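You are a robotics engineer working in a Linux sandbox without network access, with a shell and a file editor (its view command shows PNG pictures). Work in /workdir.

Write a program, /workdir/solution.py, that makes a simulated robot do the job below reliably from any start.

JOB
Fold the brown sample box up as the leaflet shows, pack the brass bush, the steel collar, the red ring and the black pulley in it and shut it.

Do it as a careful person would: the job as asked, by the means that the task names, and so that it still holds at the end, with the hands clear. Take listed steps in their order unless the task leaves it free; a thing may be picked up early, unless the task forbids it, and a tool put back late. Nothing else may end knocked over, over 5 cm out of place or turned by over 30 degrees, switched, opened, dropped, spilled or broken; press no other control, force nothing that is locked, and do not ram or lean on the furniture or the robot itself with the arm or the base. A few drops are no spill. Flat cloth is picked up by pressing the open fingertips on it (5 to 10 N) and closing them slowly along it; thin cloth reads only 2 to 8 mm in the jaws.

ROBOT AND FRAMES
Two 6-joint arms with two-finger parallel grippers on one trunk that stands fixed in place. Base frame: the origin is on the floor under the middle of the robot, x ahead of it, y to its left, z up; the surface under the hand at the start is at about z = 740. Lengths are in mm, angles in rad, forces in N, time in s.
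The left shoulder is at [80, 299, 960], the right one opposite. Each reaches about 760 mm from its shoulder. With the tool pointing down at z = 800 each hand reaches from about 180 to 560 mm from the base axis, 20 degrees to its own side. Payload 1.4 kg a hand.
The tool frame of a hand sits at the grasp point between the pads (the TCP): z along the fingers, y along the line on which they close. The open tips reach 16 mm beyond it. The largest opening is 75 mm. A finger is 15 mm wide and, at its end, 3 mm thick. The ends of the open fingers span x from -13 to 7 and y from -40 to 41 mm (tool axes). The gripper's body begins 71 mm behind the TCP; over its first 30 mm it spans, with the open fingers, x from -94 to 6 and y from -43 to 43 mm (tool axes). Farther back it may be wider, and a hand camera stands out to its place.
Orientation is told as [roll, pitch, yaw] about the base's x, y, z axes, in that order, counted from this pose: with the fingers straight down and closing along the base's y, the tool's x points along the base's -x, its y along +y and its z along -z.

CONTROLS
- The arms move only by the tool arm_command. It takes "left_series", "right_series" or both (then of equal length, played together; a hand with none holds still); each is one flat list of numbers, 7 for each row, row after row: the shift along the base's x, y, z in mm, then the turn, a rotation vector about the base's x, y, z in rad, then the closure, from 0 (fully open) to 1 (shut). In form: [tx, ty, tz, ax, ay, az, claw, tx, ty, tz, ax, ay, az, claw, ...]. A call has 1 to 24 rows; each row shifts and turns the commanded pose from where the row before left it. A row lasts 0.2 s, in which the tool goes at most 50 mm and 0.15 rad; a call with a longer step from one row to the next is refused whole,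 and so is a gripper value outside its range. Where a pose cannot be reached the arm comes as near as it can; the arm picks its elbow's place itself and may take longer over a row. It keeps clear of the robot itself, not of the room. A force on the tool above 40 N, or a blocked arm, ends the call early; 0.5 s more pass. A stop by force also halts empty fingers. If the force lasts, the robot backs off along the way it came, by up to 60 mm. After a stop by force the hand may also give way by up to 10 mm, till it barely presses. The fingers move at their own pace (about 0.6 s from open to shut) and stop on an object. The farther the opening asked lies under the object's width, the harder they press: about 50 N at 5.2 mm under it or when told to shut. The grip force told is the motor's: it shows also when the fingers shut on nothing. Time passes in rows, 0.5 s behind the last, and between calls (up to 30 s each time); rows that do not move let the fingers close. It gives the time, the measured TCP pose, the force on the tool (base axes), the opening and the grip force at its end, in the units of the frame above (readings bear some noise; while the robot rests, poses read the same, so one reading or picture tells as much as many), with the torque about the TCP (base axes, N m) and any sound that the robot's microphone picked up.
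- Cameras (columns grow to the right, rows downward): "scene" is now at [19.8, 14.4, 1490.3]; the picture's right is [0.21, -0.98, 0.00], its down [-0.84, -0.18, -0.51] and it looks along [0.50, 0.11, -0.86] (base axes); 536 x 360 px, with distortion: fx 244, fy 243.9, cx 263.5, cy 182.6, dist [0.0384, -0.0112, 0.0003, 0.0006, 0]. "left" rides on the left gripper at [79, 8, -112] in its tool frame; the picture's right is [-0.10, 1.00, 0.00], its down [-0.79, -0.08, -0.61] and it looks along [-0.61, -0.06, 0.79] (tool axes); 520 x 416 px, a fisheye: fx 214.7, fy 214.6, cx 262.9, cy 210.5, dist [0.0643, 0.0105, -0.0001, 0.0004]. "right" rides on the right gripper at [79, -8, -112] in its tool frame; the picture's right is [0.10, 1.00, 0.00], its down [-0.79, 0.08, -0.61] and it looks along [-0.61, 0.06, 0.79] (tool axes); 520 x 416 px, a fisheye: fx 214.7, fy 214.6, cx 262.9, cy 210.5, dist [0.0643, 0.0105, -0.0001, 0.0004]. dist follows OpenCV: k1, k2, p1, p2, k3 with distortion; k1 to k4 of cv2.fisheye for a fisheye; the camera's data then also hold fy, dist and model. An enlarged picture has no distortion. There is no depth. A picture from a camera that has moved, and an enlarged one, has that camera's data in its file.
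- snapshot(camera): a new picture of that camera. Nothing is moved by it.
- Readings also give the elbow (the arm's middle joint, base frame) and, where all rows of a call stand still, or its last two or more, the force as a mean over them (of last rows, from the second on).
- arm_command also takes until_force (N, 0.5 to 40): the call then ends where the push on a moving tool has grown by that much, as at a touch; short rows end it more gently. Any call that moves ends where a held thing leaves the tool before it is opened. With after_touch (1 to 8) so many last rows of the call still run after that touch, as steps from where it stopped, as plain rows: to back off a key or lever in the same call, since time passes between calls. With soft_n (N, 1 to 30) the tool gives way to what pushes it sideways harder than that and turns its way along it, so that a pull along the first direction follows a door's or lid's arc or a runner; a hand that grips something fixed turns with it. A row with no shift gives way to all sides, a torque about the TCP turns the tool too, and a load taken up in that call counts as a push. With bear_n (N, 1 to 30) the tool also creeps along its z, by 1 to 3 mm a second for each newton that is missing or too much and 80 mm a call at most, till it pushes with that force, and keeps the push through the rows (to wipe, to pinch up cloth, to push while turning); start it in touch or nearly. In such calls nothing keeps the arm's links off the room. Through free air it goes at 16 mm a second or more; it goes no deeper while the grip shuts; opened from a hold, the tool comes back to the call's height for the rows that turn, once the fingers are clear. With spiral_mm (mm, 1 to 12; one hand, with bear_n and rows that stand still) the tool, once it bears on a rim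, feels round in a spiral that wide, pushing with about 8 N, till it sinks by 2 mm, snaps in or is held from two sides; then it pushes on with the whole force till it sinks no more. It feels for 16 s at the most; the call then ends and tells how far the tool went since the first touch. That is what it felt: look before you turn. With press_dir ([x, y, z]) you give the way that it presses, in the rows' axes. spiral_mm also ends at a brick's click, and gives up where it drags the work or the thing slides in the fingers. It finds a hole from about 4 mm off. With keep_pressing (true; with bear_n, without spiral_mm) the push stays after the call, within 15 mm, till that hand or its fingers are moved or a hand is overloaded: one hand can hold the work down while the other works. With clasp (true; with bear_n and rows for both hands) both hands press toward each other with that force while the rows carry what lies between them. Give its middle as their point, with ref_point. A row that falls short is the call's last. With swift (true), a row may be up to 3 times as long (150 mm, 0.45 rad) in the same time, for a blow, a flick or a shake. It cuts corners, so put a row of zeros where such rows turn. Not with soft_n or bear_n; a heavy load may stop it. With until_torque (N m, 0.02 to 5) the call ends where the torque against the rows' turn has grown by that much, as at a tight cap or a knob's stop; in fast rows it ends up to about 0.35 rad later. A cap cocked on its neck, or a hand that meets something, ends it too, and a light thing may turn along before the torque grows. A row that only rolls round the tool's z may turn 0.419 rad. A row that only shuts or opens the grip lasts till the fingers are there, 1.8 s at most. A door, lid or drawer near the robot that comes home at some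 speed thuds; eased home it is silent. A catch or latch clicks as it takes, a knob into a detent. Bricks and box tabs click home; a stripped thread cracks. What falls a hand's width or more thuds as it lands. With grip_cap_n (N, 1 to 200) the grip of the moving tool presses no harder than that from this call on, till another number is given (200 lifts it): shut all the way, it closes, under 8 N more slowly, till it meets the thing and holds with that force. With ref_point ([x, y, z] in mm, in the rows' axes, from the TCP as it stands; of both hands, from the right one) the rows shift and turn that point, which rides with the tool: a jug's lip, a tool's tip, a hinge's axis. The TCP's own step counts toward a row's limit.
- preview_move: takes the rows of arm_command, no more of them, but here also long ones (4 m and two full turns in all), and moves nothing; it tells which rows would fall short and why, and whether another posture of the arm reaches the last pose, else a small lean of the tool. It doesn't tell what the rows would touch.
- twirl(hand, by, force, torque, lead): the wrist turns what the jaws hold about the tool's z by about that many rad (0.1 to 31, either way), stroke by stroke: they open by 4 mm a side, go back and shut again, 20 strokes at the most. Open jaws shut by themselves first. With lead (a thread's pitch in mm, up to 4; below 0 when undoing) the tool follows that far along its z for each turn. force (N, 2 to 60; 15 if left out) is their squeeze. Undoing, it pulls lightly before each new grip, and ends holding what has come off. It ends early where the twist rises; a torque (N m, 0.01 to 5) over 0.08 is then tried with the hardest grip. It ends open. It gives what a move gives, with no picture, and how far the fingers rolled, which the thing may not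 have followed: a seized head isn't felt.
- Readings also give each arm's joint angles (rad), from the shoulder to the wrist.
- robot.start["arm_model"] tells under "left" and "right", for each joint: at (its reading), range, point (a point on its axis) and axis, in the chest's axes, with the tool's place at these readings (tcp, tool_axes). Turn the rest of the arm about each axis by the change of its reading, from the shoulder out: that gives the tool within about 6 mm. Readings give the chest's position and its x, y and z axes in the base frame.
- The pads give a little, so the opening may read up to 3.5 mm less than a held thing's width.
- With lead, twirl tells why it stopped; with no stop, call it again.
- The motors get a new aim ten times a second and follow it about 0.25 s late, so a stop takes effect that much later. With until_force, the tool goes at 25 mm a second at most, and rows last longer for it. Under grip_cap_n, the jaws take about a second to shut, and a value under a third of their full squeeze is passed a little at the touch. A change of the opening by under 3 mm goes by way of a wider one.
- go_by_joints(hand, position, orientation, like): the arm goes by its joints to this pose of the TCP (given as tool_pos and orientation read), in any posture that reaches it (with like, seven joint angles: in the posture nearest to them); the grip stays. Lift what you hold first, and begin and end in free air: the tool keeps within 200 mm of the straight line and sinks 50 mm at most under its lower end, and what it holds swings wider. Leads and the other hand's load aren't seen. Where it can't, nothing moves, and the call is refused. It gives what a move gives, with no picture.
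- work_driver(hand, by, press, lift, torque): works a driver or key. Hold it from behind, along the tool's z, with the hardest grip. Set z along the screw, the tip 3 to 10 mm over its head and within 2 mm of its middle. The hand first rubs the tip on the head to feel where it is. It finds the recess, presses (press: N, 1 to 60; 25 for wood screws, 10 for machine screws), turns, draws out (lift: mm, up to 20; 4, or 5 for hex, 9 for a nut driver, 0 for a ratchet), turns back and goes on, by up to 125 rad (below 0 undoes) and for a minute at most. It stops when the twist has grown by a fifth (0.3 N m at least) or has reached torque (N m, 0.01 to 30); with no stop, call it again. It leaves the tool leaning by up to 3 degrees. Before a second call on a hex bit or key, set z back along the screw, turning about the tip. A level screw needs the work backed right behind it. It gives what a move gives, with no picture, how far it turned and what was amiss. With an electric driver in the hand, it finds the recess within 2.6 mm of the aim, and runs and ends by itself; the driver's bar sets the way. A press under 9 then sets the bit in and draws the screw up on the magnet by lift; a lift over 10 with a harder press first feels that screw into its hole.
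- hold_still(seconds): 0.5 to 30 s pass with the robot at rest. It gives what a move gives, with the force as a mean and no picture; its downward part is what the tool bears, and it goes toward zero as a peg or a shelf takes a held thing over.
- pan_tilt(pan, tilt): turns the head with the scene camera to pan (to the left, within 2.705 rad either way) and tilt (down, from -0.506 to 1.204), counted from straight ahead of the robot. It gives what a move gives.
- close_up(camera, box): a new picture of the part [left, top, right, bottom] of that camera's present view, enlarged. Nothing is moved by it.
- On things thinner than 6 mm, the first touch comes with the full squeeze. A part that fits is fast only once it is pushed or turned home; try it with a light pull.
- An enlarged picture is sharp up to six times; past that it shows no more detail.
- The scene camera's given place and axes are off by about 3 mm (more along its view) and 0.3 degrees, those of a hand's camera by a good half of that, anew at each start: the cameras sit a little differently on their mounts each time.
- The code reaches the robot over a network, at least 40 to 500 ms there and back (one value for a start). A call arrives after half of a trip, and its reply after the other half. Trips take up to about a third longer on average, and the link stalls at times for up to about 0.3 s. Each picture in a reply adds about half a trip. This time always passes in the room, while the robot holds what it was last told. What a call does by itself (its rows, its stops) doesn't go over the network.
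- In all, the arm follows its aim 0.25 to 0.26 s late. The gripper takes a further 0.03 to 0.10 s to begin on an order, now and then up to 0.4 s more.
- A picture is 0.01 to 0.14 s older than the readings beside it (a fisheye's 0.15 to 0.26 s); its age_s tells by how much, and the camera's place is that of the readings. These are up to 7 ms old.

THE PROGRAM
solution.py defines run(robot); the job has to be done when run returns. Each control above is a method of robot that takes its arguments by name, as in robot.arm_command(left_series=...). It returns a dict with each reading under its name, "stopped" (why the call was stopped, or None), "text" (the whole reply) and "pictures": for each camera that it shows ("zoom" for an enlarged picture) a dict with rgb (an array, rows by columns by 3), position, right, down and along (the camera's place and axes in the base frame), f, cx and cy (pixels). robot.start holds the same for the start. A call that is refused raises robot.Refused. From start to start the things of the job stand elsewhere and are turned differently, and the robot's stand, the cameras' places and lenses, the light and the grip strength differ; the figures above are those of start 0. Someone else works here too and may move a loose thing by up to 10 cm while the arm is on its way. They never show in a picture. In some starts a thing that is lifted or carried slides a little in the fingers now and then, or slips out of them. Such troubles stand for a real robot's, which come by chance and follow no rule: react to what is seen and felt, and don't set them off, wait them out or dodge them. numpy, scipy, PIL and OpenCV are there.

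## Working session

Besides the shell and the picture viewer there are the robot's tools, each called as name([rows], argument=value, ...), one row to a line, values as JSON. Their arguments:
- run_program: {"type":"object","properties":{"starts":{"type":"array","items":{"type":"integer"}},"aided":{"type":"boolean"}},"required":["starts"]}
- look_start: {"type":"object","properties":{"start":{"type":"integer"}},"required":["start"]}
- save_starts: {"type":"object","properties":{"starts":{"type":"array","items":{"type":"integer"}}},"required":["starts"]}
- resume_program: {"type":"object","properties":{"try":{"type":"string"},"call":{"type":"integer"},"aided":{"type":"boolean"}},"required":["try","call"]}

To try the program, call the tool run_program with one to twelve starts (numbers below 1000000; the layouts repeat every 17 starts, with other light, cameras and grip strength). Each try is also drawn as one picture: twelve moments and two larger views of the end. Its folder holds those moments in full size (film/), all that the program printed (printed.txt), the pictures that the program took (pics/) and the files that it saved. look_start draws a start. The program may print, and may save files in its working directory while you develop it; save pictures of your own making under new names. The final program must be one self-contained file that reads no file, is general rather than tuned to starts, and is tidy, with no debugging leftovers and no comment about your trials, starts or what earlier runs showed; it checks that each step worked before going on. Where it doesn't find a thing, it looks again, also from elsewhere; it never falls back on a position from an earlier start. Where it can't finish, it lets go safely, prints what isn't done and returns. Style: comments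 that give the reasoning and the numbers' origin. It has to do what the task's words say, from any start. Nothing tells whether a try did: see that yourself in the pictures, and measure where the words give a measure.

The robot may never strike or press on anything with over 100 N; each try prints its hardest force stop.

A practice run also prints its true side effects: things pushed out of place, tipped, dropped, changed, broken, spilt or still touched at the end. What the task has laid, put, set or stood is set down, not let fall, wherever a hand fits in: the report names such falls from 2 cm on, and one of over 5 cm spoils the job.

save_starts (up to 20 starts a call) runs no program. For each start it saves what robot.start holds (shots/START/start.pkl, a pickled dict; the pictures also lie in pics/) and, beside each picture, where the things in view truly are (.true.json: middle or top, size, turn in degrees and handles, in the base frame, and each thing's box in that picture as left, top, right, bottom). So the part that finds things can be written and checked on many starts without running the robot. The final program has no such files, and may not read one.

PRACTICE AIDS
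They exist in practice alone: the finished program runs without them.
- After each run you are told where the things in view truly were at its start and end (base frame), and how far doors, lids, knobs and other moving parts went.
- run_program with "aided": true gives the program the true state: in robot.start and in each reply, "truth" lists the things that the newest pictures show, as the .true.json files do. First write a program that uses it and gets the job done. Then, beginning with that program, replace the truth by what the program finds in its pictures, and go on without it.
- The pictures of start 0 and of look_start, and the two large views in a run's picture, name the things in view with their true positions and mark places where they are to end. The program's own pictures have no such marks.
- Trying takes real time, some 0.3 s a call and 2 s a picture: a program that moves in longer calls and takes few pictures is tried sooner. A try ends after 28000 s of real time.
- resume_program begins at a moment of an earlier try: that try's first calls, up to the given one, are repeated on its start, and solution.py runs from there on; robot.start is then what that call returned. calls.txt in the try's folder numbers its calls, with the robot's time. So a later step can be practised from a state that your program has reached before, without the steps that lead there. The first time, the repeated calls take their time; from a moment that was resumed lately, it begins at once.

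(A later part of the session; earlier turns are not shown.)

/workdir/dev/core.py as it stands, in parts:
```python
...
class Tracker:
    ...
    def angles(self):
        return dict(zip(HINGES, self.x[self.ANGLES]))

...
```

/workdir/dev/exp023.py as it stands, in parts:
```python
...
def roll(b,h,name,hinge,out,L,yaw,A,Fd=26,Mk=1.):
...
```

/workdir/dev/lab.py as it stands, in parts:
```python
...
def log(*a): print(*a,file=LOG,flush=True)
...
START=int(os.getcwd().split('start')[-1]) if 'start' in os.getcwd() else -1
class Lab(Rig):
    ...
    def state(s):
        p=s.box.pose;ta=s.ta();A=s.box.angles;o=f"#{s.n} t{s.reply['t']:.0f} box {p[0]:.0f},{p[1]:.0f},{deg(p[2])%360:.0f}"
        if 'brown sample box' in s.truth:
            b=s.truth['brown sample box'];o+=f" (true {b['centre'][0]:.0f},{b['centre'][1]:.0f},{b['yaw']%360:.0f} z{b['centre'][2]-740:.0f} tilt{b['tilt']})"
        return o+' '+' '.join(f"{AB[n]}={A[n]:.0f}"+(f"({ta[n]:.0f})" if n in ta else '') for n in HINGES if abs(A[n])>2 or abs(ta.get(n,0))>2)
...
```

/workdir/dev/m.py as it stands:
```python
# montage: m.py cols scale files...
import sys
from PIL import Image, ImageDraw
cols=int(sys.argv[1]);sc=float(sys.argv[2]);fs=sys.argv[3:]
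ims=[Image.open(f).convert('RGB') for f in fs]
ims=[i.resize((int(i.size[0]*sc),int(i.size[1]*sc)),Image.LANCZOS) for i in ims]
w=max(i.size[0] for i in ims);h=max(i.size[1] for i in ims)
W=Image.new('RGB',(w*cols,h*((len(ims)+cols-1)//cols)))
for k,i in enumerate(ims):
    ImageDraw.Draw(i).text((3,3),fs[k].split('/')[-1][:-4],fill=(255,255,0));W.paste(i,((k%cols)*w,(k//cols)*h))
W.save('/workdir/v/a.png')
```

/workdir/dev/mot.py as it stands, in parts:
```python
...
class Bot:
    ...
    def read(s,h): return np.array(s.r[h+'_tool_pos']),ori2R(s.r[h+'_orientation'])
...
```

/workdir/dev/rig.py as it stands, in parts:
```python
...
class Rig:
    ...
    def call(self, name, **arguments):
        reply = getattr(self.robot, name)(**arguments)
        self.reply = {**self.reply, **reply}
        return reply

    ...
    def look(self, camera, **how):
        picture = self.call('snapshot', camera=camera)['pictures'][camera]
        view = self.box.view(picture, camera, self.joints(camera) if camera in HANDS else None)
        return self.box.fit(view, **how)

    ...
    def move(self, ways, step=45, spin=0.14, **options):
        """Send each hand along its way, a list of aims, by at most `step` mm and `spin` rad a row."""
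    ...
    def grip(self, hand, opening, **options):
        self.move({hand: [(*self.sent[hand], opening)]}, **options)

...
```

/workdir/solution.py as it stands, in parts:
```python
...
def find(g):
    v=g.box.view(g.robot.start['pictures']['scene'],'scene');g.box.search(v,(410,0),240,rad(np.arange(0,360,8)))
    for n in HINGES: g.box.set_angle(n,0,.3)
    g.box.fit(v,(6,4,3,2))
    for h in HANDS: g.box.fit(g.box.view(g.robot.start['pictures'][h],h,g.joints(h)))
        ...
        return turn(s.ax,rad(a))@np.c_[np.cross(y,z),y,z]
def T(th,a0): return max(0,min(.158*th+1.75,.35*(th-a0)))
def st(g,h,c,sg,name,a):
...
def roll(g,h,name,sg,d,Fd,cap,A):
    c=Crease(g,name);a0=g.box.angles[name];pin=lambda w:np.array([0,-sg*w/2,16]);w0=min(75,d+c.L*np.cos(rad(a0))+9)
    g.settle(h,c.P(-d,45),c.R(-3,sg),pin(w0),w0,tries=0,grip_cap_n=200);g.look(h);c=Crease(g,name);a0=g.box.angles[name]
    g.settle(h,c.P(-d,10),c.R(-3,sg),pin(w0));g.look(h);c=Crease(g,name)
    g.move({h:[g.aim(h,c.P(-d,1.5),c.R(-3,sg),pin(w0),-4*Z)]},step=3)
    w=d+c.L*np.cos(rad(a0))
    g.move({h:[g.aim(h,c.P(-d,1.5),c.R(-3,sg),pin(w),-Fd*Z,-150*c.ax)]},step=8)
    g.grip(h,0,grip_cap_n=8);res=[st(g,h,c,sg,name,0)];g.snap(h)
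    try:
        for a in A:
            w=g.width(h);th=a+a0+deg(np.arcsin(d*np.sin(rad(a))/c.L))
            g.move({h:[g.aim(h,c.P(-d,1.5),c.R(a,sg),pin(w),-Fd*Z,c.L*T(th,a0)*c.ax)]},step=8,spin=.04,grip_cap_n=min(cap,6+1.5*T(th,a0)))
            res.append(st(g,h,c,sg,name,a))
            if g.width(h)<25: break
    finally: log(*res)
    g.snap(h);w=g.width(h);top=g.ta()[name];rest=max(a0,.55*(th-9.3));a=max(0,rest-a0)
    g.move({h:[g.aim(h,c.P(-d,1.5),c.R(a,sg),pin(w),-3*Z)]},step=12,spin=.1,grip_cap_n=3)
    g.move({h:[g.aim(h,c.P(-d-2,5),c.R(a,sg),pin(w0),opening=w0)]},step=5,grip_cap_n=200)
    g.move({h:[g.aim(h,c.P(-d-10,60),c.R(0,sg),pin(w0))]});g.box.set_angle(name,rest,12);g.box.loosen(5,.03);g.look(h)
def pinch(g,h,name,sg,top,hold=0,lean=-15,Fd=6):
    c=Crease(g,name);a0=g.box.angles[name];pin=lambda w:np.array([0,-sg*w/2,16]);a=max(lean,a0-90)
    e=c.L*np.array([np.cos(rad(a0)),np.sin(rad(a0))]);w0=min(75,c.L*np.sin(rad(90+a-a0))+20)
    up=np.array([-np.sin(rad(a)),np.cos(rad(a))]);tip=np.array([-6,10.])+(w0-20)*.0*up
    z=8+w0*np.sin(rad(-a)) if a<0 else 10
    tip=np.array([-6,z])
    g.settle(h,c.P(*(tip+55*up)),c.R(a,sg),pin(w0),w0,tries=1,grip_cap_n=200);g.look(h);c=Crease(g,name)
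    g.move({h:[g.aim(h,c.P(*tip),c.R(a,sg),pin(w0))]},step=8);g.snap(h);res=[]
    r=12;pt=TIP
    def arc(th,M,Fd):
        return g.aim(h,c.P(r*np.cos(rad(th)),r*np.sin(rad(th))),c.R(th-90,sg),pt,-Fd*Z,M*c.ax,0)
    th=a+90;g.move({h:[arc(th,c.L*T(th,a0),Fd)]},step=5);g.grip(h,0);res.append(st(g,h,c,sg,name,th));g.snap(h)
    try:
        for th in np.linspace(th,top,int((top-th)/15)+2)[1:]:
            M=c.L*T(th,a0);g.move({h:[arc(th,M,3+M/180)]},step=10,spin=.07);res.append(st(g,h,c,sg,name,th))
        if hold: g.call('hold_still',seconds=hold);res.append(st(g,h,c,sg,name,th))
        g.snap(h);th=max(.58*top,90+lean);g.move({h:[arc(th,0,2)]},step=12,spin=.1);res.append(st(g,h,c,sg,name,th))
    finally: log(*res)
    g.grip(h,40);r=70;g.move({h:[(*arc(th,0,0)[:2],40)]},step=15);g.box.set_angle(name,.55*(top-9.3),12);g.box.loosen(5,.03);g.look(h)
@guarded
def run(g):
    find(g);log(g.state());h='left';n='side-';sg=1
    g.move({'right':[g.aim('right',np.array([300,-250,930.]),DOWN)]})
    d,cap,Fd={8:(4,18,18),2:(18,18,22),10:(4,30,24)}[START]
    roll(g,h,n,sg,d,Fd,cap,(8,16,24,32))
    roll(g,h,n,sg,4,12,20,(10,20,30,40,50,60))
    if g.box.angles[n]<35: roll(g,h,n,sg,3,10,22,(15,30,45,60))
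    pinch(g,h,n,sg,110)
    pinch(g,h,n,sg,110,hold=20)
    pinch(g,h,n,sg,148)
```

View /workdir/v/a.png

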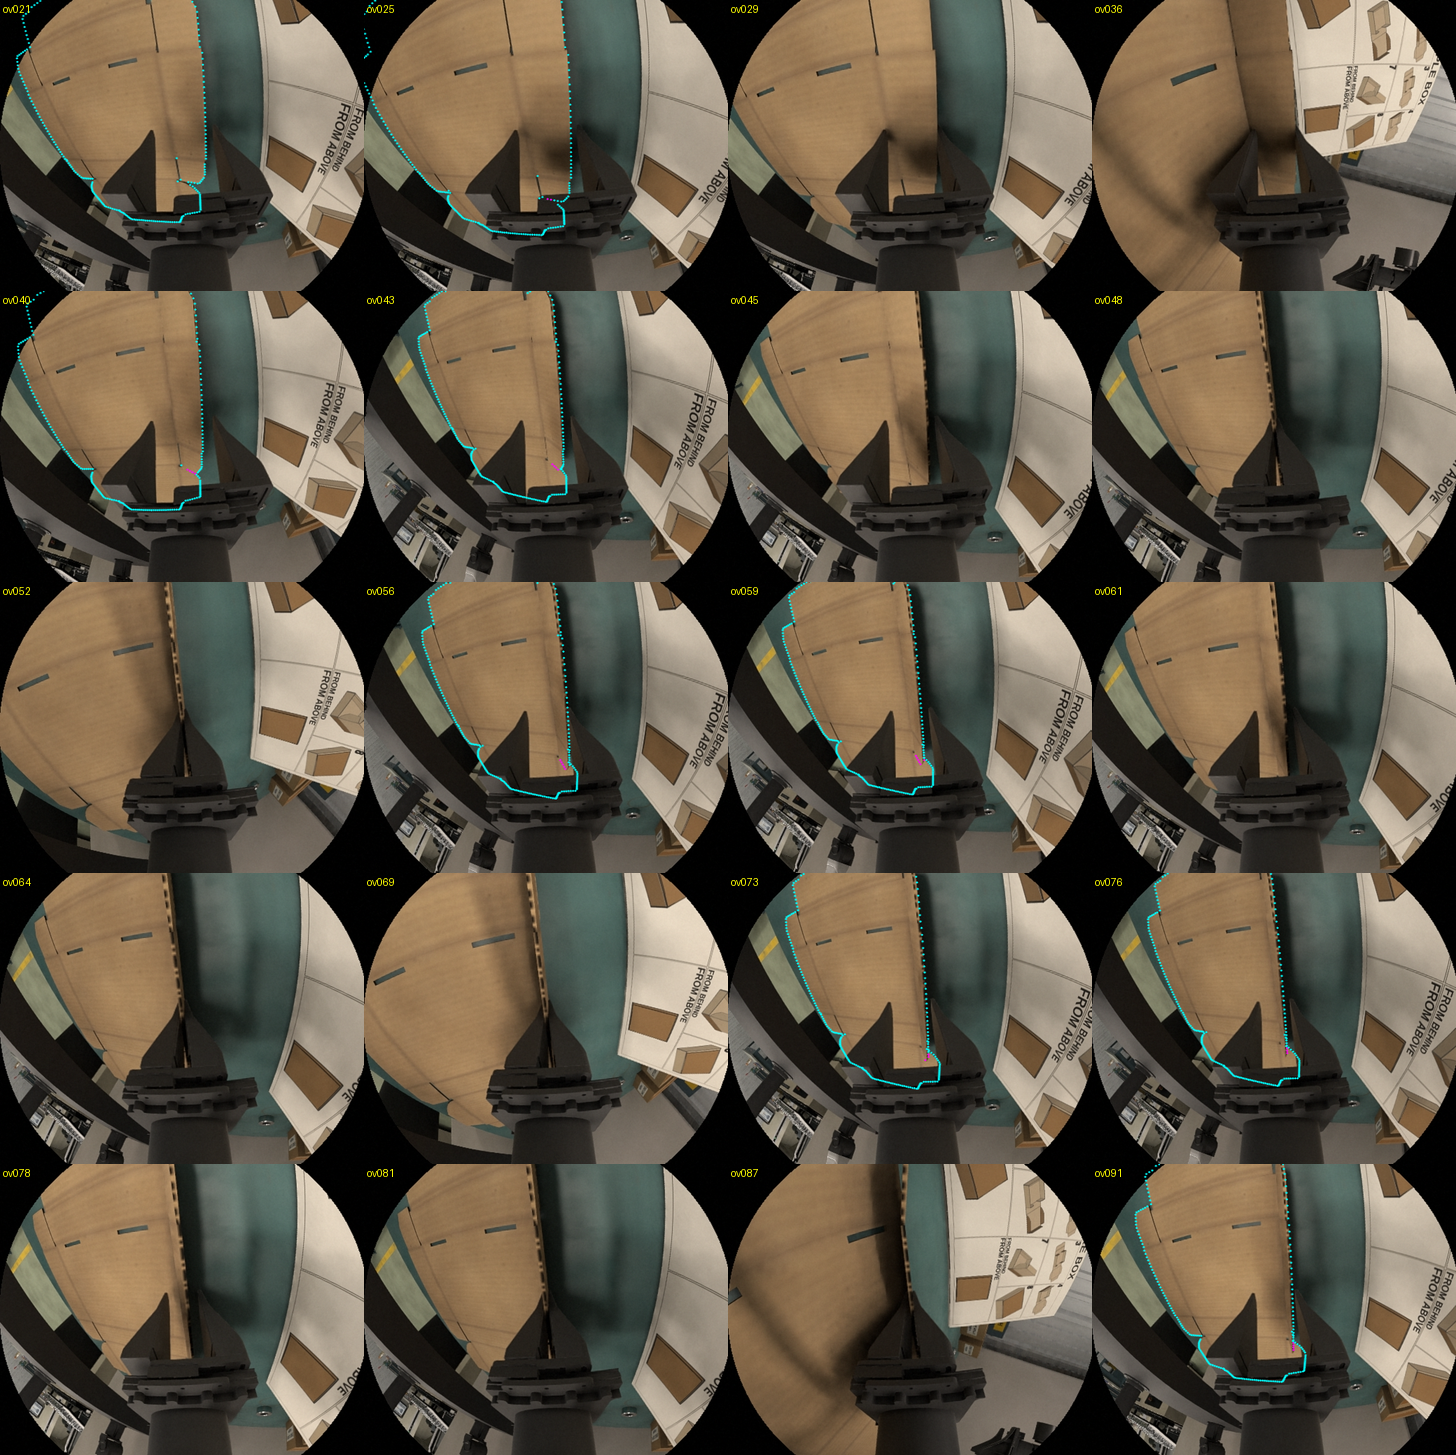

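```bash
cd /workdir
head -6 runs/024_start8/log.txt | cut -c1-400; head -6 runs/024_start10/log.txt | cut -c1-400; python3 dev/m.py 3 1 $(ls runs/024_start8/ov*.png | head -3) $(ls runs/024_start10/ov*.png | head -3)
```

```text
#0 t0 box 318,217,179 (true 317,218,179 z1 tilt0) 
  look left 0.99 130 #3 t10 box 315,219,179 (true 317,218,179 z1 tilt0) 
  look left 0.96 102 #6 t13 box 314,220,179 (true 317,218,179 z1 tilt0) 
0:(-3 w53.1 g6 F-0,17 M-0.40|0.0) 8:(7 w37.7 g0 F-1,17 M-0.42|0.8) 16:(15 w15.6 g0 F-2,17 M-0.18|0.8)
  look left 0.97 116 #17 t30 box 312,221,180 (true 314,218,180 z1 tilt0) 
  look left 0.97 111 #19 t32 box 311,221,180 (true 314,218,180 z1 tilt0) 
#0 t0 box 325,169,160 (true 325,171,160 z1 tilt0) 
  look left 0.99 94 #3 t11 box 323,170,160 (true 325,171,160 z1 tilt0) 
  look left 0.98 65 #7 t14 box 323,170,160 (true 325,171,160 z1 tilt0) 
0:(-3 w51.7 g9 F-0,21 M-0.60|0.1) 8:(8 w51.2 g6 F2,24 M-0.76|12.2) 16:(14 w19.7 g0 F-1,20 M-0.26|0.2)
  look left 1.00 97 #18 t34 box 321,171,161 (true 322,170,161 z1 tilt0) 
  look left 0.99 87 #20 t35 box 320,171,161 (true 322,170,161 z1 tilt0) 
```

View /workdir/v/a.png

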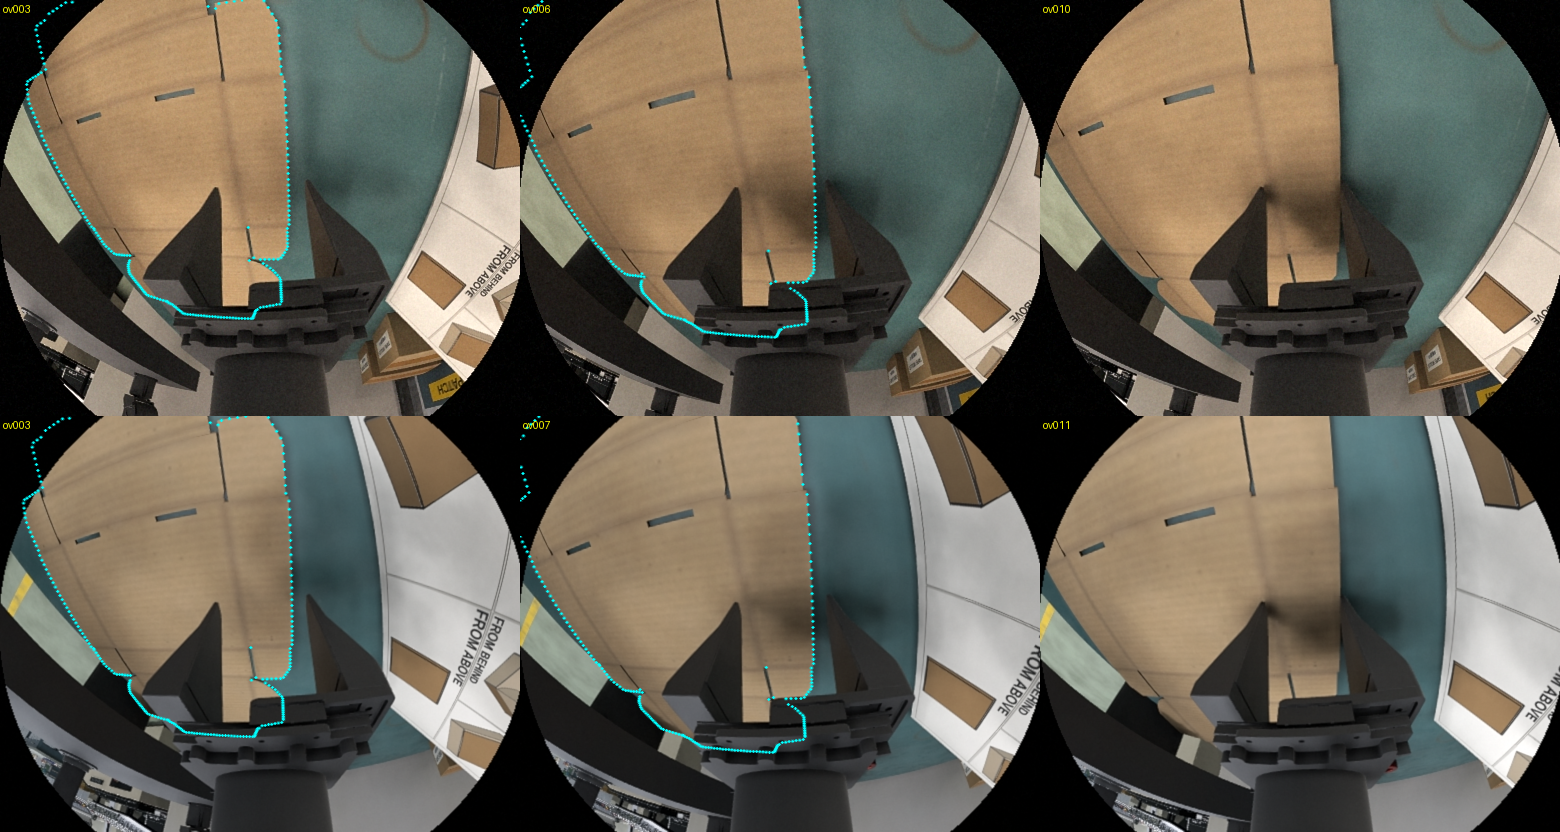

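```bash
cd /workdir; python3 - <<'EOF'
s=open('solution.py').read()
s=s.replace("def T(th,a0): return max(0,min(.158*th+1.75,.35*(th-a0)))","def T(th,a0): return max(0,min(5.5,.35*(th-a0)))")
s=s.replace("grip_cap_n=min(cap,6+1.5*T(th,a0)))","grip_cap_n=cap)").replace("g.grip(h,0,grip_cap_n=8);res","g.grip(h,0,grip_cap_n=cap);res")
s=s.replace("if hold: g.call('hold_still',seconds=hold);","for _ in range(hold): g.call('hold_still',seconds=15);")
s=s[:s.index('@guarded')]+'''@guarded
def run(g):
    find(g);log(g.state());h='left';n='side-';sg=1
    g.move({'right':[g.aim('right',np.array([300,-250,930.]),DOWN)]})
    d,cap,Fd={8:(18,22,24),2:(18,16,20),10:(10,22,24)}[START]
    roll(g,h,n,sg,d,Fd,cap,(6,12,18,24,30))
    if g.box.angles[n]<4: return
    roll(g,h,n,sg,4,10,14,(20,40,60))
    if g.box.angles[n]<30: return
    for hold in {8:(0,0,0,0),2:(1,1,2,4),10:(4,4)}[START]: pinch(g,h,n,sg,135,hold)
    g.call('hold_still',seconds=30);g.look(h)
'''
open('solution.py','w').write(s)
EOF
```

```text
(no output)
```

run_program(starts=[8,2,10], aided=true)

```text
start 8: the program ran to its end; ended at 17 s after 8 calls; force stops 1, the hardest at 40 N; side effects: sample box is still touched; picture: runs/025_start8/film.png
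truly, at the start (base frame, mm): brown sample box middle [317.0, 218.0, 741.0], turned 179.0 degrees; brass bush middle [292.0, 491.0, 750.0], turned -33.0 degrees; brown sample box inside top [317.0, 217.0, 743.0], turned 179.0 degrees; steel collar middle [443.0, -172.0, 748.0], turned -105.0 degrees; red ring middle [325.0, -188.0, 749.0], turned -96.0 degrees; black pulley middle [549.0, 380.0, 749.0], turned -53.0 degrees; brown sample box lid middle [312.0, 22.0, 741.0], turned to 0.0 degrees (shut 90.0, open 0.0); brown sample box front wall middle [319.0, 319.0, 741.0], turned to -0.0 degrees (shut 90.0, open 0.0); brown sample box right lid wing middle [207.0, 22.0, 741.0], turned to 0.0 degrees (shut 90.0, open 0.0); brown sample box wall top middle [320.0, 346.0, 741.0], turned to -0.0 degrees (shut 90.0, open 0.0); brown sample box inner wall middle [320.0, 373.0, 741.0], turned to 0.0 degrees (shut 90.0, open 0.0); brown sample box lid flap middle [310.0, -69.0, 741.0], turned to 0.0 degrees (shut 90.0, open 0.0); brown sample box right front ear middle [204.0, 323.0, 741.0], turned to -0.0 degrees (shut 90.0, open 0.0); brown sample box back wall middle [314.0, 118.0, 741.0], turned to -0.0 degrees (shut 90.0, open 0.0); brown sample box right side middle [201.0, 221.0, 741.0], turned to 0.0 degrees (shut 90.0, open 0.0); brown sample box right back ear middle [199.0, 121.0, 741.0], turned to 0.0 degrees (shut 90.0, open 0.0)
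truly, at the end (base frame, mm): brown sample box middle [319.0, 218.0, 741.0], turned 179.0 degrees; brass bush middle [292.0, 491.0, 750.0], turned -33.0 degrees; brown sample box inside top [319.0, 217.0, 743.0], turned 179.0 degrees; steel collar middle [443.0, -172.0, 748.0], turned -105.0 degrees; red ring middle [325.0, -188.0, 749.0], turned -96.0 degrees; brown sample box left side middle [434.0, 216.0, 742.0], turned to 0.1 degrees (shut 90.0, open 0.0); brown sample box left back ear middle [432.0, 115.0, 742.0], turned to 0.1 degrees (shut 90.0, open 0.0); brown sample box left front ear middle [437.0, 318.0, 742.0], turned to 0.0 degrees (shut 90.0, open 0.0); brown sample box back wall middle [316.0, 118.0, 742.0], turned to 0.1 degrees (shut 90.0, open 0.0); brown sample box front wall middle [321.0, 319.0, 742.0], turned to 0.0 degrees (shut 90.0, open 0.0); brown sample box wall top middle [322.0, 347.0, 742.0], turned to -0.0 degrees (shut 90.0, open 0.0); brown sample box inner wall middle [322.0, 373.0, 742.0], turned to -0.0 degrees (shut 90.0, open 0.0); brown sample box left lid wing middle [419.0, 17.0, 742.0], turned to 0.0 degrees (shut 90.0, open 0.0); brown sample box lid middle [314.0, 22.0, 742.0], turned to -0.1 degrees (shut 90.0, open 0.0); brown sample box right side middle [203.0, 221.0, 741.0], turned to -0.0 degrees (shut 90.0, open 0.0); brown sample box right back ear middle [201.0, 121.0, 742.0], turned to 0.0 degrees (shut 90.0, open 0.0)
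truly, parts that move: brown sample box lid turns from 90 (shut) to 0 (open) degrees: 0 at the start, -0.1 to 0 on the way, -0.1 at the end; brown sample box front wall turns from 90 (shut) to 0 (open) degrees: -0 at the start, -0 to -0 on the way, 0 at the end; brown sample box right lid wing turns from 90 (shut) to 0 (open) degrees: 0 at the start, 0 to 0 on the way, 0 at the end; brown sample box wall top turns from 90 (shut) to 0 (open) degrees: -0 at the start, -0 to -0 on the way, -0 at the end; brown sample box inner wall turns from 90 (shut) to 0 (open) degrees: 0 at the start, 0 to 0 on the way, -0 at the end; brown sample box lid flap turns from 90 (shut) to 0 (open) degrees: 0 at the start, 0 to 0 on the way, 0 at the end; brown sample box right front ear turns from 90 (shut) to 0 (open) degrees: -0 at the start, -0 to -0 on the way, -0 at the end; brown sample box back wall turns from 90 (shut) to 0 (open) degrees: -0 at the start, -0 to 0.1 on the way, 0.1 at the end

start 2: the program ran to its end; ended at 54 s after 33 calls; force stops 0; side effects: none; picture: runs/025_start2/film.png
truly, at the start (base frame, mm): brown sample box middle [332.0, 170.0, 741.0], turned 169.0 degrees; brass bush middle [294.0, 462.0, 750.0], turned -58.0 degrees; brown sample box inside top [332.0, 168.0, 743.0], turned 169.0 degrees; steel collar middle [545.0, -202.0, 748.0], turned 109.0 degrees; red ring middle [296.0, -292.0, 749.0], turned 160.0 degrees; black pulley middle [521.0, 478.0, 749.0], turned -53.0 degrees; brown sample box front wall middle [352.0, 269.0, 741.0], turned to -0.0 degrees (shut 90.0, open 0.0); brown sample box wall top middle [358.0, 296.0, 741.0], turned to -0.0 degrees (shut 90.0, open 0.0); brown sample box right front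 ear middle [239.0, 294.0, 741.0], turned to -0.0 degrees (shut 90.0, open 0.0); brown sample box inner wall middle [363.0, 322.0, 741.0], turned to 0.0 degrees (shut 90.0, open 0.0); brown sample box right side middle [219.0, 193.0, 741.0], turned to 0.0 degrees (shut 90.0, open 0.0); brown sample box left front ear middle [466.0, 248.0, 741.0], turned to -0.0 degrees (shut 90.0, open 0.0); brown sample box left side middle [446.0, 147.0, 741.0], turned to 0.0 degrees (shut 90.0, open 0.0); brown sample box back wall middle [312.0, 71.0, 741.0], turned to -0.0 degrees (shut 90.0, open 0.0); brown sample box right back ear middle [199.0, 95.0, 741.0], turned to 0.0 degrees (shut 90.0, open 0.0); brown sample box left back ear middle [425.0, 49.0, 741.0], turned to 0.0 degrees (shut 90.0, open 0.0)
truly, at the end (base frame, mm): brown sample box middle [326.0, 173.0, 741.0], turned 169.0 degrees; brass bush middle [294.0, 462.0, 750.0], turned -58.0 degrees; brown sample box inside top [326.0, 171.0, 743.0], turned 169.0 degrees; steel collar middle [545.0, -202.0, 748.0], turned 109.0 degrees; red ring middle [296.0, -292.0, 749.0], turned 160.0 degrees; black pulley middle [521.0, 478.0, 749.0], turned -53.0 degrees; brown sample box left side middle [437.0, 151.0, 753.0], turned to 27.9 degrees (shut 90.0, open 0.0); brown sample box left back ear middle [418.0, 53.0, 753.0], turned to 0.1 degrees (shut 90.0, open 0.0); brown sample box left front ear middle [457.0, 252.0, 753.0], turned to -0.0 degrees (shut 90.0, open 0.0); brown sample box back wall middle [307.0, 74.0, 742.0], turned to 0.0 degrees (shut 90.0, open 0.0); brown sample box front wall middle [346.0, 272.0, 742.0], turned to 0.5 degrees (shut 90.0, open 0.0); brown sample box wall top middle [351.0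, 298.0, 742.0], turned to -0.0 degrees (shut 90.0, open 0.0); brown sample box inner wall middle [356.0, 325.0, 742.0], turned to -0.0 degrees (shut 90.0, open 0.0); brown sample box left lid wing middle [392.0, -43.0, 742.0], turned to 0.1 degrees (shut 90.0, open 0.0); box leaflet middle [631.0, 166.0, 873.0], turned -92.0 degrees; brown sample box right side middle [213.0, 195.0, 742.0], turned to 0.0 degrees (shut 90.0, open 0.0)
truly, parts that move: brown sample box front wall turns from 90 (shut) to 0 (open) degrees: -0 at the start, -0 to 0.5 on the way, 0.5 at the end; brown sample box wall top turns from 90 (shut) to 0 (open) degrees: -0 at the start, -0 to -0 on the way, -0 at the end; brown sample box right front ear turns from 90 (shut) to 0 (open) degrees: -0 at the start, -0 to -0 on the way, -0 at the end; brown sample box inner wall turns from 90 (shut) to 0 (open) degrees: 0 at the start, 0 to 0 on the way, -0 at the end; brown sample box right side turns from 90 (shut) to 0 (open) degrees: 0 at the start, 0 to 0 on the way, 0 at the end; brown sample box left front ear turns from 90 (shut) to 0 (open) degrees: -0 at the start, -0 to -0 on the way, -0 at the end; brown sample box left side turns from 90 (shut) to 0 (open) degrees: 0 at the start, 0 to 69.7 on the way, 27.9 at the end; brown sample box back wall turns from 90 (shut) to 0 (open) degrees: -0 at the start, -0 to 0.1 on the way, 0 at the end

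start 10: the program ran to its end; ended at 36 s after 19 calls; force stops 0; side effects: none; picture: runs/025_start10/film.png
truly, at the start (base frame, mm): brown sample box middle [325.0, 171.0, 741.0], turned 160.0 degrees; brass bush middle [602.0, 380.0, 750.0], turned 170.0 degrees; brown sample box inside top [324.0, 169.0, 743.0], turned 160.0 degrees; steel collar middle [348.0, -210.0, 748.0], turned -79.0 degrees; red ring middle [425.0, -268.0, 749.0], turned -60.0 degrees; black pulley middle [412.0, 460.0, 749.0], turned 145.0 degrees; brown sample box lid middle [257.0, -14.0, 741.0], turned to 0.0 degrees (shut 90.0, open 0.0); brown sample box front wall middle [359.0, 265.0, 741.0], turned to -0.0 degrees (shut 90.0, open 0.0); brown sample box wall top middle [369.0, 291.0, 741.0], turned to -0.0 degrees (shut 90.0, open 0.0); brown sample box right front ear middle [252.0, 307.0, 741.0], turned to -0.0 degrees (shut 90.0, open 0.0); brown sample box inner wall middle [378.0, 316.0, 741.0], turned to 0.0 degrees (shut 90.0, open 0.0); brown sample box left lid wing middle [355.0, -53.0, 741.0], turned to 0.0 degrees (shut 90.0, open 0.0); brown sample box back wall middle [290.0, 76.0, 741.0], turned to -0.0 degrees (shut 90.0, open 0.0); brown sample box lid flap middle [226.0, -99.0, 741.0], turned to 0.0 degrees (shut 90.0, open 0.0); brown sample box right lid wing middle [157.0, 20.0, 741.0], turned to 0.0 degrees (shut 90.0, open 0.0); brown sample box left back ear middle [399.0, 37.0, 741.0], turned to 0.0 degrees (shut 90.0, open 0.0)
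truly, at the end (base frame, mm): brown sample box middle [308.0, 177.0, 741.0], turned 160.0 degrees; brown sample box inside top [308.0, 176.0, 743.0], turned 160.0 degrees; steel collar middle [348.0, -210.0, 748.0], turned -79.0 degrees; red ring middle [425.0, -268.0, 749.0], turned -60.0 degrees; black pulley middle [412.0, 460.0, 749.0], turned 145.0 degrees; brown sample box left side middle [417.0, 137.0, 743.0], turned to 2.9 degrees (shut 90.0, open 0.0); brown sample box left back ear middle [382.0, 43.0, 743.0], turned to 0.1 degrees (shut 90.0, open 0.0); brown sample box left front ear middle [452.0, 234.0, 743.0], turned to 0.0 degrees (shut 90.0, open 0.0); brown sample box back wall middle [274.0, 82.0, 741.0], turned to 0.0 degrees (shut 90.0, open 0.0); brown sample box front wall middle [343.0, 272.0, 742.0], turned to 0.0 degrees (shut 90.0, open 0.0); brown sample box wall top middle [352.0, 297.0, 742.0], turned to -0.0 degrees (shut 90.0, open 0.0); box leaflet middle [629.0, 101.0, 873.0], turned -94.0 degrees; brown sample box left lid wing middle [339.0, -46.0, 742.0], turned to 0.1 degrees (shut 90.0, open 0.0); brown sample box inner wall middle [362.0, 323.0, 742.0], turned to -0.0 degrees (shut 90.0, open 0.0); brown sample box lid middle [241.0, -7.0, 742.0], turned to -0.0 degrees (shut 90.0, open 0.0); brown sample box right side middle [200.0, 217.0, 742.0], turned to 0.0 degrees (shut 90.0, open 0.0)
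truly, parts that move: brown sample box lid turns from 90 (shut) to 0 (open) degrees: 0 at the start, -0.1 to 0 on the way, -0 at the end; brown sample box front wall turns from 90 (shut) to 0 (open) degrees: -0 at the start, -0 to 0.1 on the way, 0 at the end; brown sample box wall top turns from 90 (shut) to 0 (open) degrees: -0 at the start, -0 to -0 on the way, -0 at the end; brown sample box right front ear turns from 90 (shut) to 0 (open) degrees: -0 at the start, -0 to -0 on the way, -0 at the end; brown sample box inner wall turns from 90 (shut) to 0 (open) degrees: 0 at the start, 0 to 0 on the way, -0 at the end; brown sample box left lid wing turns from 90 (shut) to 0 (open) degrees: 0 at the start, 0 to 0.1 on the way, 0.1 at the end; brown sample box back wall turns from 90 (shut) to 0 (open) degrees: -0 at the start, -0 to 0.1 on the way, 0 at the end; brown sample box lid flap turns from 90 (shut) to 0 (open) degrees: 0 at the start, 0 to 0 on the way, 0 at the end
```

```bash
cd /workdir; for s in 8 2 10; do echo == $s; cut -c1-420 runs/025_start$s/log.txt | sed 's/  look left//'; done
```

```text
== 8
#0 t0 box 318,217,179 (true 317,218,179 z1 tilt0) 
 1.00 119 #3 t10 box 315,219,179 (true 317,218,179 z1 tilt0) 
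 0.99 94 #5 t12 box 315,220,179 (true 317,218,179 z1 tilt0) 
   > 8 stopped in row 1 (left hand): the force on the tool passed its limit at 40 N (the readings are from after the stop); the commanded pose is now the measured one
ine 64, in run
    roll(g,h,n,sg,d,Fd,cap,(6,12,18,24,30))
    ~~~~^^^^^^^^^^^^^^^^^^^^^^^^^^^^^^^^^^^
  File "solution.py", line 28, in roll
    g.grip(h,0,grip_cap_n=cap);res=[st(g,h,c,sg,name,0)];g.snap(h)
    ~~~~~~^^^^^^^^^^^^^^^^^^^^
  File "/workdir/dev/rig.py", line 96, in grip
    self.move({hand: [(*self.sent[hand], opening)]}, **options)
    ~~~~~~~~~^^^^^^^^^^^^^^^^^^^^^^^^^^^^^^^^^^^^^^^^^^^^^^^^^^
  File "/workdir/dev/rig.py", line 93, in move
    raise Trouble(reply['stopped'] or 'a pose was out of reach')
rig.Trouble: stopped in row 1 (left hand): the force on the tool passed its limit at 40 N (the readings are from after the stop); the commanded pose is now the measured one

END #8 t17 box 315,220,179 (true 319,218,179 z1 tilt0) 
== 2
#0 t0 box 330,169,168 (true 332,170,169 z1 tilt0) 
 1.00 114 #3 t10 box 329,170,168 (true 332,170,169 z1 tilt0) 
 0.99 88 #7 t13 box 329,169,168 (true 332,170,169 z1 tilt0) 
0:(-2 w63.0 g14 F2,18 M-0.67|0.4) 6:(7 w62.4 g14 F1,18 M-0.77|12.1) 12:(13 w57.8 g9 F2,16 M-0.64|20.3) 18:(18 w20.2 g0 F-1,9 M-0.00|5.5)
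 1.00 108 #19 t33 box 323,171,169 (true 322,172,170 z1 tilt0) s-=8(6)
 0.99 99 #21 t34 box 321,171,169 (true 322,172,170 z1 tilt0) s-=6(6)
 0.97 73 #24 t36 box 321,172,170 (true 322,172,170 z1 tilt0) s-=6(6)
0:(-2 w44.9 g9 F0,10 M-0.25|6.6) 20:(22 w44.5 g14 F-1,11 M-0.38|30.3) 40:(41 w44.0 g11 F3,9 M-0.23|50.3) 60:(60 w43.5 g9 F0,12 M-0.17|69.7)
   > 33 stopped in row 5 (left hand): the held thing left the tool; the commanded pose is now the measured one
Traceback (most recent call last):
  File "/workdir/dev/lab.py", line 59, in run
    try: f(g)
         ~^^^
  File "solution.py", line 66, in run
    roll(g,h,n,sg,4,10,14,(20,40,60))
    ~~~~^^^^^^^^^^^^^^^^^^^^^^^^^^^^^
  File "solution.py", line 37, in roll
    g.move({h:[g.aim(h,c.P(-d,1.5),c.R(a,sg),pin(w),-3*Z)]},step=12,spin=.1,grip_cap_n=3)
    ~~~~~~^^^^^^^^^^^^^^^^^^^^^^^^^^^^^^^^^^^^^^^^^^^^^^^^^^^^^^^^^^^^^^^^^^^^^^^^^^^^^^^
  File "/workdir/dev/rig.py", line 93, in move
    raise Trouble(reply['stopped'] or 'a pose was out of reach')
rig.Trouble: stopped in row 5 (left hand): the held thing left the tool; the commanded pose is now the measured one

END #33 t54 box 321,172,170 (true 326,173,169 z1 tilt0) s-=6(28)
== 10
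#0 t0 box 325,169,160 (true 325,171,160 z1 tilt0) 
 0.99 92 #3 t10 box 323,170,160 (true 325,171,160 z1 tilt0) 
 0.99 66 #6 t13 box 323,170,160 (true 325,171,160 z1 tilt0) 
0:(-3 w55.4 g18 F-1,22 M-0.54|0.1) 6:(6 w54.9 g18 F1,24 M-0.83|10.5) 12:(12 w52.2 g10 F0,21 M-0.68|17.3) 18:(18 w33.7 g0 F0,18 M-0.28|2.9) 24:(23 w7.6 g0 F2,16 M0.06|2.9)
 0.95 78 #19 t35 box 313,174,160 (true 308,177,160 z1 tilt0) s-=2(3)
END #19 t35 box 313,174,160 (true 308,177,160 z1 tilt0) s-=2(3)
```

```bash
cd /workdir; python3 - <<'EOF'
s=open('solution.py').read()
s=s[:s.index('@guarded')]+'''@guarded
def run(g):
    h='left';n='side-';sg=1
    for hold in (0,2,4): pinch(g,h,n,sg,135,hold)
    g.call('hold_still',seconds=30);g.look(h)
'''
open('solution.py','w').write(s)
EOF
tail -1 runs/024_start2/calls.txt
```

```text
91 127.6 s snapshot
```

resume_program(try="024_start2", call=91, aided=true)

```text
start 2: the program ran to its end; ended at 304 s after 58 calls; force stops 0; side effects: none; picture: runs/026_start2/film.png
truly, at the start (base frame, mm): brown sample box middle [332.0, 170.0, 741.0], turned 169.0 degrees; brass bush middle [294.0, 462.0, 750.0], turned -58.0 degrees; brown sample box inside top [332.0, 168.0, 743.0], turned 169.0 degrees; steel collar middle [545.0, -202.0, 748.0], turned 109.0 degrees; red ring middle [296.0, -292.0, 749.0], turned 160.0 degrees; black pulley middle [521.0, 478.0, 749.0], turned -53.0 degrees; brown sample box front wall middle [352.0, 269.0, 741.0], turned to -0.0 degrees (shut 90.0, open 0.0); brown sample box wall top middle [358.0, 296.0, 741.0], turned to -0.0 degrees (shut 90.0, open 0.0); brown sample box right front ear middle [239.0, 294.0, 741.0], turned to -0.0 degrees (shut 90.0, open 0.0); brown sample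 box inner wall middle [363.0, 322.0, 741.0], turned to 0.0 degrees (shut 90.0, open 0.0); brown sample box right side middle [219.0, 193.0, 741.0], turned to 0.0 degrees (shut 90.0, open 0.0); brown sample box left front ear middle [466.0, 248.0, 741.0], turned to -0.0 degrees (shut 90.0, open 0.0); brown sample box left side middle [446.0, 147.0, 741.0], turned to 0.0 degrees (shut 90.0, open 0.0); brown sample box back wall middle [312.0, 71.0, 741.0], turned to -0.0 degrees (shut 90.0, open 0.0); brown sample box right back ear middle [199.0, 95.0, 741.0], turned to 0.0 degrees (shut 90.0, open 0.0); brown sample box left back ear middle [425.0, 49.0, 741.0], turned to 0.0 degrees (shut 90.0, open 0.0)
truly, at the end (base frame, mm): brown sample box middle [326.0, 168.0, 742.0], turned 167.0 degrees; brass bush middle [294.0, 462.0, 750.0], turned -58.0 degrees; brown sample box inside top [325.0, 167.0, 743.0], turned 167.0 degrees; steel collar middle [545.0, -202.0, 748.0], turned 109.0 degrees; red ring middle [296.0, -292.0, 749.0], turned 160.0 degrees; black pulley middle [521.0, 478.0, 749.0], turned -53.0 degrees; brown sample box left side middle [420.0, 147.0, 765.0], turned to 77.4 degrees (shut 90.0, open 0.0); brown sample box left back ear middle [399.0, 49.0, 765.0], turned to -1.5 degrees (shut 90.0, open 0.0); brown sample box left front ear middle [443.0, 247.0, 765.0], turned to -1.3 degrees (shut 90.0, open 0.0); brown sample box back wall middle [304.0, 70.0, 742.0], turned to -0.0 degrees (shut 90.0, open 0.0); brown sample box front wall middle [348.0, 267.0, 742.0], turned to 0.1 degrees (shut 90.0, open 0.0); brown sample box wall top middle [354.0, 293.0, 742.0], turned to -0.0 degrees (shut 90.0, open 0.0); box leaflet middle [631.0,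 166.0, 873.0], turned -92.0 degrees; brown sample box inner wall middle [360.0, 320.0, 742.0], turned to -0.0 degrees (shut 90.0, open 0.0); brown sample box left lid wing middle [385.0, -49.0, 742.0], turned to 0.1 degrees (shut 90.0, open 0.0); brown sample box lid middle [283.0, -23.0, 742.0], turned to 0.0 degrees (shut 90.0, open 0.0)
truly, parts that move: brown sample box front wall turns from 90 (shut) to 0 (open) degrees: -0 at the start, -0 to 0.3 on the way, 0.1 at the end; brown sample box wall top turns from 90 (shut) to 0 (open) degrees: -0 at the start, -0 to -0 on the way, -0 at the end; brown sample box right front ear turns from 90 (shut) to 0 (open) degrees: -0 at the start, -0 to -0 on the way, -0 at the end; brown sample box inner wall turns from 90 (shut) to 0 (open) degrees: 0 at the start, 0 to 0 on the way, -0 at the end; brown sample box right side turns from 90 (shut) to 0 (open) degrees: 0 at the start, 0 to 1.1 on the way, 1 at the end; brown sample box left front ear turns from 90 (shut) to 0 (open) degrees: -0 at the start, -10.7 to -0 on the way, -1.3 at the end; brown sample box left side turns from 90 (shut) to 0 (open) degrees: 0 at the start, 0 to 143.5 on the way, 77.4 at the end; brown sample box back wall turns from 90 (shut) to 0 (open) degrees: -0 at the start, -0.3 to 0.3 on the way, -0 at the end
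```

```bash
cd /workdir; cut -c1-520 runs/026_start2/log.txt | sed 's/  look left//'
```

```text
resumed 0.57 /workdir/runs/024_start2/state.pkl call 91
 0.98 79 #93 t129 box 331,166,169 (true 334,165,169 z1 tilt0) s-=77(77)
76:(-13 w2.1 g52 F1,3 M-0.02|76.1) 91:(2 w2.1 g52 F2,2 M-0.04|90.6) 105:(15 w2.1 g52 F2,0 M-0.09|103.6) 120:(29 w2.1 g52 F2,2 M-0.34|116.8) 135:(43 w2.4 g52 F1,10 M-1.72|127.3) 78:(-12 w2.1 g52 F-2,0 M0.07|76.7)
 0.98 123 #107 t144 box 330,167,169 (true 331,167,169 z2 tilt0) s-=77(77)
 0.98 77 #110 t146 box 330,167,169 (true 331,167,169 z2 tilt0) s-=77(77)
76:(-13 w2.1 g52 F3,7 M-0.08|76.1) 91:(2 w2.1 g52 F2,6 M-0.04|91.0) 105:(17 w2.1 g52 F3,2 M-0.02|105.8) 120:(31 w2.1 g52 F1,2 M-0.04|119.6) 135:(44 w2.1 g52 F1,2 M-0.09|133.2) 135:(44 w2.1 g52 F2,2 M-0.06|133.2) 135:(44 w2.1 g52 F1,4 M-0.09|133.2) 78:(-12 w2.1 g52 F-3,2 M0.02|77.5)
 0.98 75 #126 t193 box 326,166,168 (true 327,167,168 z2 tilt0) s-=78(77)
 0.97 70 #129 t195 box 326,166,168 (true 327,167,168 z2 tilt0) s-=77(77)
77:(-12 w2.1 g52 F1,7 M-0.08|77.1) 91:(3 w2.1 g52 F-1,5 M-0.04|91.9) 106:(17 w2.1 g52 F1,4 M-0.03|106.2) 120:(31 w2.1 g52 F2,2 M-0.04|120.0) 135:(44 w2.1 g52 F1,2 M-0.12|132.9) 135:(44 w2.1 g52 F2,3 M-0.07|132.9) 135:(44 w2.1 g52 F0,3 M-0.08|133.0) 135:(44 w2.1 g52 F1,3 M-0.09|133.0) 135:(44 w2.1 g52 F1,2 M-0.06|133.0) 78:(-11 w2.1 g52 F-2,1 M0.01|78.3)
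 0.98 112 #147 t273 box 324,167,167 (true 326,168,167 z2 tilt0) s-=77(77)
 0.99 84 #149 t304 box 324,168,167 (true 326,168,167 z2 tilt0) s-=77(77)
END #149 t304 box 324,168,167 (true 326,168,167 z2 tilt0) s-=77(77)
```

```bash
cd /workdir; python3 - <<'EOF'
s=open('solution.py').read()
s=s.replace("r=12;pt=TIP","r=28;pt=TIP").replace("z=8+w0*np.sin(rad(-a)) if a<0 else 10","z=22+w0*np.sin(rad(-a))")
s=s[:s.index('@guarded')]+'''@guarded
def run(g):
    h='left';n='side-';sg=1
    pinch(g,h,n,sg,152,1)
'''
open('solution.py','w').write(s)
EOF
```

```text
(no output)
```

resume_program(try="024_start2", call=91, aided=true)

```text
start 2: the program ran to its end; ended at 141 s after 13 calls; force stops 0; side effects: sample box left side is still touched; picture: runs/027_start2/film.png
truly, at the start (base frame, mm): brown sample box middle [332.0, 170.0, 741.0], turned 169.0 degrees; brass bush middle [294.0, 462.0, 750.0], turned -58.0 degrees; brown sample box inside top [332.0, 168.0, 743.0], turned 169.0 degrees; steel collar middle [545.0, -202.0, 748.0], turned 109.0 degrees; red ring middle [296.0, -292.0, 749.0], turned 160.0 degrees; black pulley middle [521.0, 478.0, 749.0], turned -53.0 degrees; brown sample box front wall middle [352.0, 269.0, 741.0], turned to -0.0 degrees (shut 90.0, open 0.0); brown sample box wall top middle [358.0, 296.0, 741.0], turned to -0.0 degrees (shut 90.0, open 0.0); brown sample box right front ear middle [239.0, 294.0, 741.0], turned to -0.0 degrees (shut 90.0, open 0.0); brown sample box inner wall middle [363.0, 322.0, 741.0], turned to 0.0 degrees (shut 90.0, open 0.0); brown sample box right side middle [219.0, 193.0, 741.0], turned to 0.0 degrees (shut 90.0, open 0.0); brown sample box left front ear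 middle [466.0, 248.0, 741.0], turned to -0.0 degrees (shut 90.0, open 0.0); brown sample box left side middle [446.0, 147.0, 741.0], turned to 0.0 degrees (shut 90.0, open 0.0); brown sample box back wall middle [312.0, 71.0, 741.0], turned to -0.0 degrees (shut 90.0, open 0.0); brown sample box right back ear middle [199.0, 95.0, 741.0], turned to 0.0 degrees (shut 90.0, open 0.0); brown sample box left back ear middle [425.0, 49.0, 741.0], turned to 0.0 degrees (shut 90.0, open 0.0)
truly, at the end (base frame, mm): brown sample box middle [317.0, 175.0, 741.0], turned 168.0 degrees; brass bush middle [294.0, 462.0, 750.0], turned -58.0 degrees; brown sample box inside top [317.0, 173.0, 743.0], turned 168.0 degrees; steel collar middle [545.0, -202.0, 748.0], turned 109.0 degrees; red ring middle [296.0, -292.0, 749.0], turned 160.0 degrees; black pulley middle [521.0, 478.0, 749.0], turned -53.0 degrees; brown sample box left side middle [388.0, 160.0, 756.0], turned to 143.2 degrees (shut 90.0, open 0.0); brown sample box left back ear middle [371.0, 62.0, 760.0], turned to -11.5 degrees (shut 90.0, open 0.0); brown sample box left front ear middle [412.0, 260.0, 761.0], turned to -11.4 degrees (shut 90.0, open 0.0); brown sample box back wall middle [297.0, 76.0, 741.0], turned to 0.0 degrees (shut 90.0, open 0.0); brown sample box front wall middle [338.0, 274.0, 742.0], turned to 0.1 degrees (shut 90.0, open 0.0); brown sample box wall top middle [343.0, 301.0, 742.0], turned to 0.0 degrees (shut 90.0, open 0.0); brown sample box inner wall middle [349.0, 327.0, 742.0], turned to -0.0 degrees (shut 90.0, open 0.0); brown sample box right side middle [204.0, 198.0, 742.0], turned to 0.6 degrees (shut 90.0, open 0.0); brown sample box left lid wing middle [380.0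, -41.0, 742.0], turned to 0.1 degrees (shut 90.0, open 0.0); brown sample box right back ear middle [184.0, 100.0, 742.0], turned to 0.3 degrees (shut 90.0, open 0.0)
truly, parts that move: brown sample box front wall turns from 90 (shut) to 0 (open) degrees: -0 at the start, -0 to 0.2 on the way, 0.1 at the end; brown sample box wall top turns from 90 (shut) to 0 (open) degrees: -0 at the start, -0 to -0 on the way, 0 at the end; brown sample box right front ear turns from 90 (shut) to 0 (open) degrees: -0 at the start, -0 to -0 on the way, -0 at the end; brown sample box inner wall turns from 90 (shut) to 0 (open) degrees: 0 at the start, 0 to 0 on the way, -0 at the end; brown sample box right side turns from 90 (shut) to 0 (open) degrees: 0 at the start, 0 to 0.6 on the way, 0.6 at the end; brown sample box left front ear turns from 90 (shut) to 0 (open) degrees: -0 at the start, -11.4 to -0 on the way, -11.4 at the end; brown sample box left side turns from 90 (shut) to 0 (open) degrees: 0 at the start, 0 to 143.2 on the way, 143.2 at the end; brown sample box back wall turns from 90 (shut) to 0 (open) degrees: -0 at the start, -0.2 to -0 on the way, 0 at the end
```

```bash
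cd /workdir; cut -c1-520 runs/027_start2/log.txt | sed 's/  look left//'
```

```text
resumed 0.3 /workdir/runs/026_start2/state.pkl call 91
 0.98 77 #93 t129 box 331,166,169 (true 334,165,169 z1 tilt0) s-=77(77)
   > 104 left hand out of reach, approached as far as the arm can: row 4 (row 4: the arm would meet the robot's body; short by 2.0 mm and 0.052 rad)
76:(-14 w2.1 g52 F-1,2 M-0.05|76.0) 89:(-1 w2.1 g52 F2,1 M-0.04|88.4) 101:(11 w2.1 g52 F3,1 M-0.07|99.7) 114:(23 w2.1 g52 F2,0 M-0.09|112.0) 126:(35 w2.1 g52 F1,2 M-0.08|123.7) 139:(47 w2.1 g52 F1,3 M-0.15|136.0)
Traceback (most recent call last):
  File "/workdir/dev/lab.py", line 59, in run
    try: f(g)
         ~^^^
  File "solution.py", line 62, in run
    pinch(g,h,n,sg,152,1)
    ~~~~~^^^^^^^^^^^^^^^^
  File "solution.py", line 54, in pinch
    M=c.L*T(th,a0);g.move({h:[arc(th,M,3+M/180)]},step=10,spin=.07);res.append(st(g,h,c,sg,name,th))
                   ~~~~~~^^^^^^^^^^^^^^^^^^^^^^^^^^^^^^^^^^^^^^^^^^
  File "/workdir/dev/rig.py", line 93, in move
    raise Trouble(reply['stopped'] or 'a pose was out of reach')
rig.Trouble: a pose was out of reach

END #104 t141 box 331,166,169 (true 317,175,168 z1 tilt0) s-=77(143) fe-=-0(-11) be-=-0(-11)
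```

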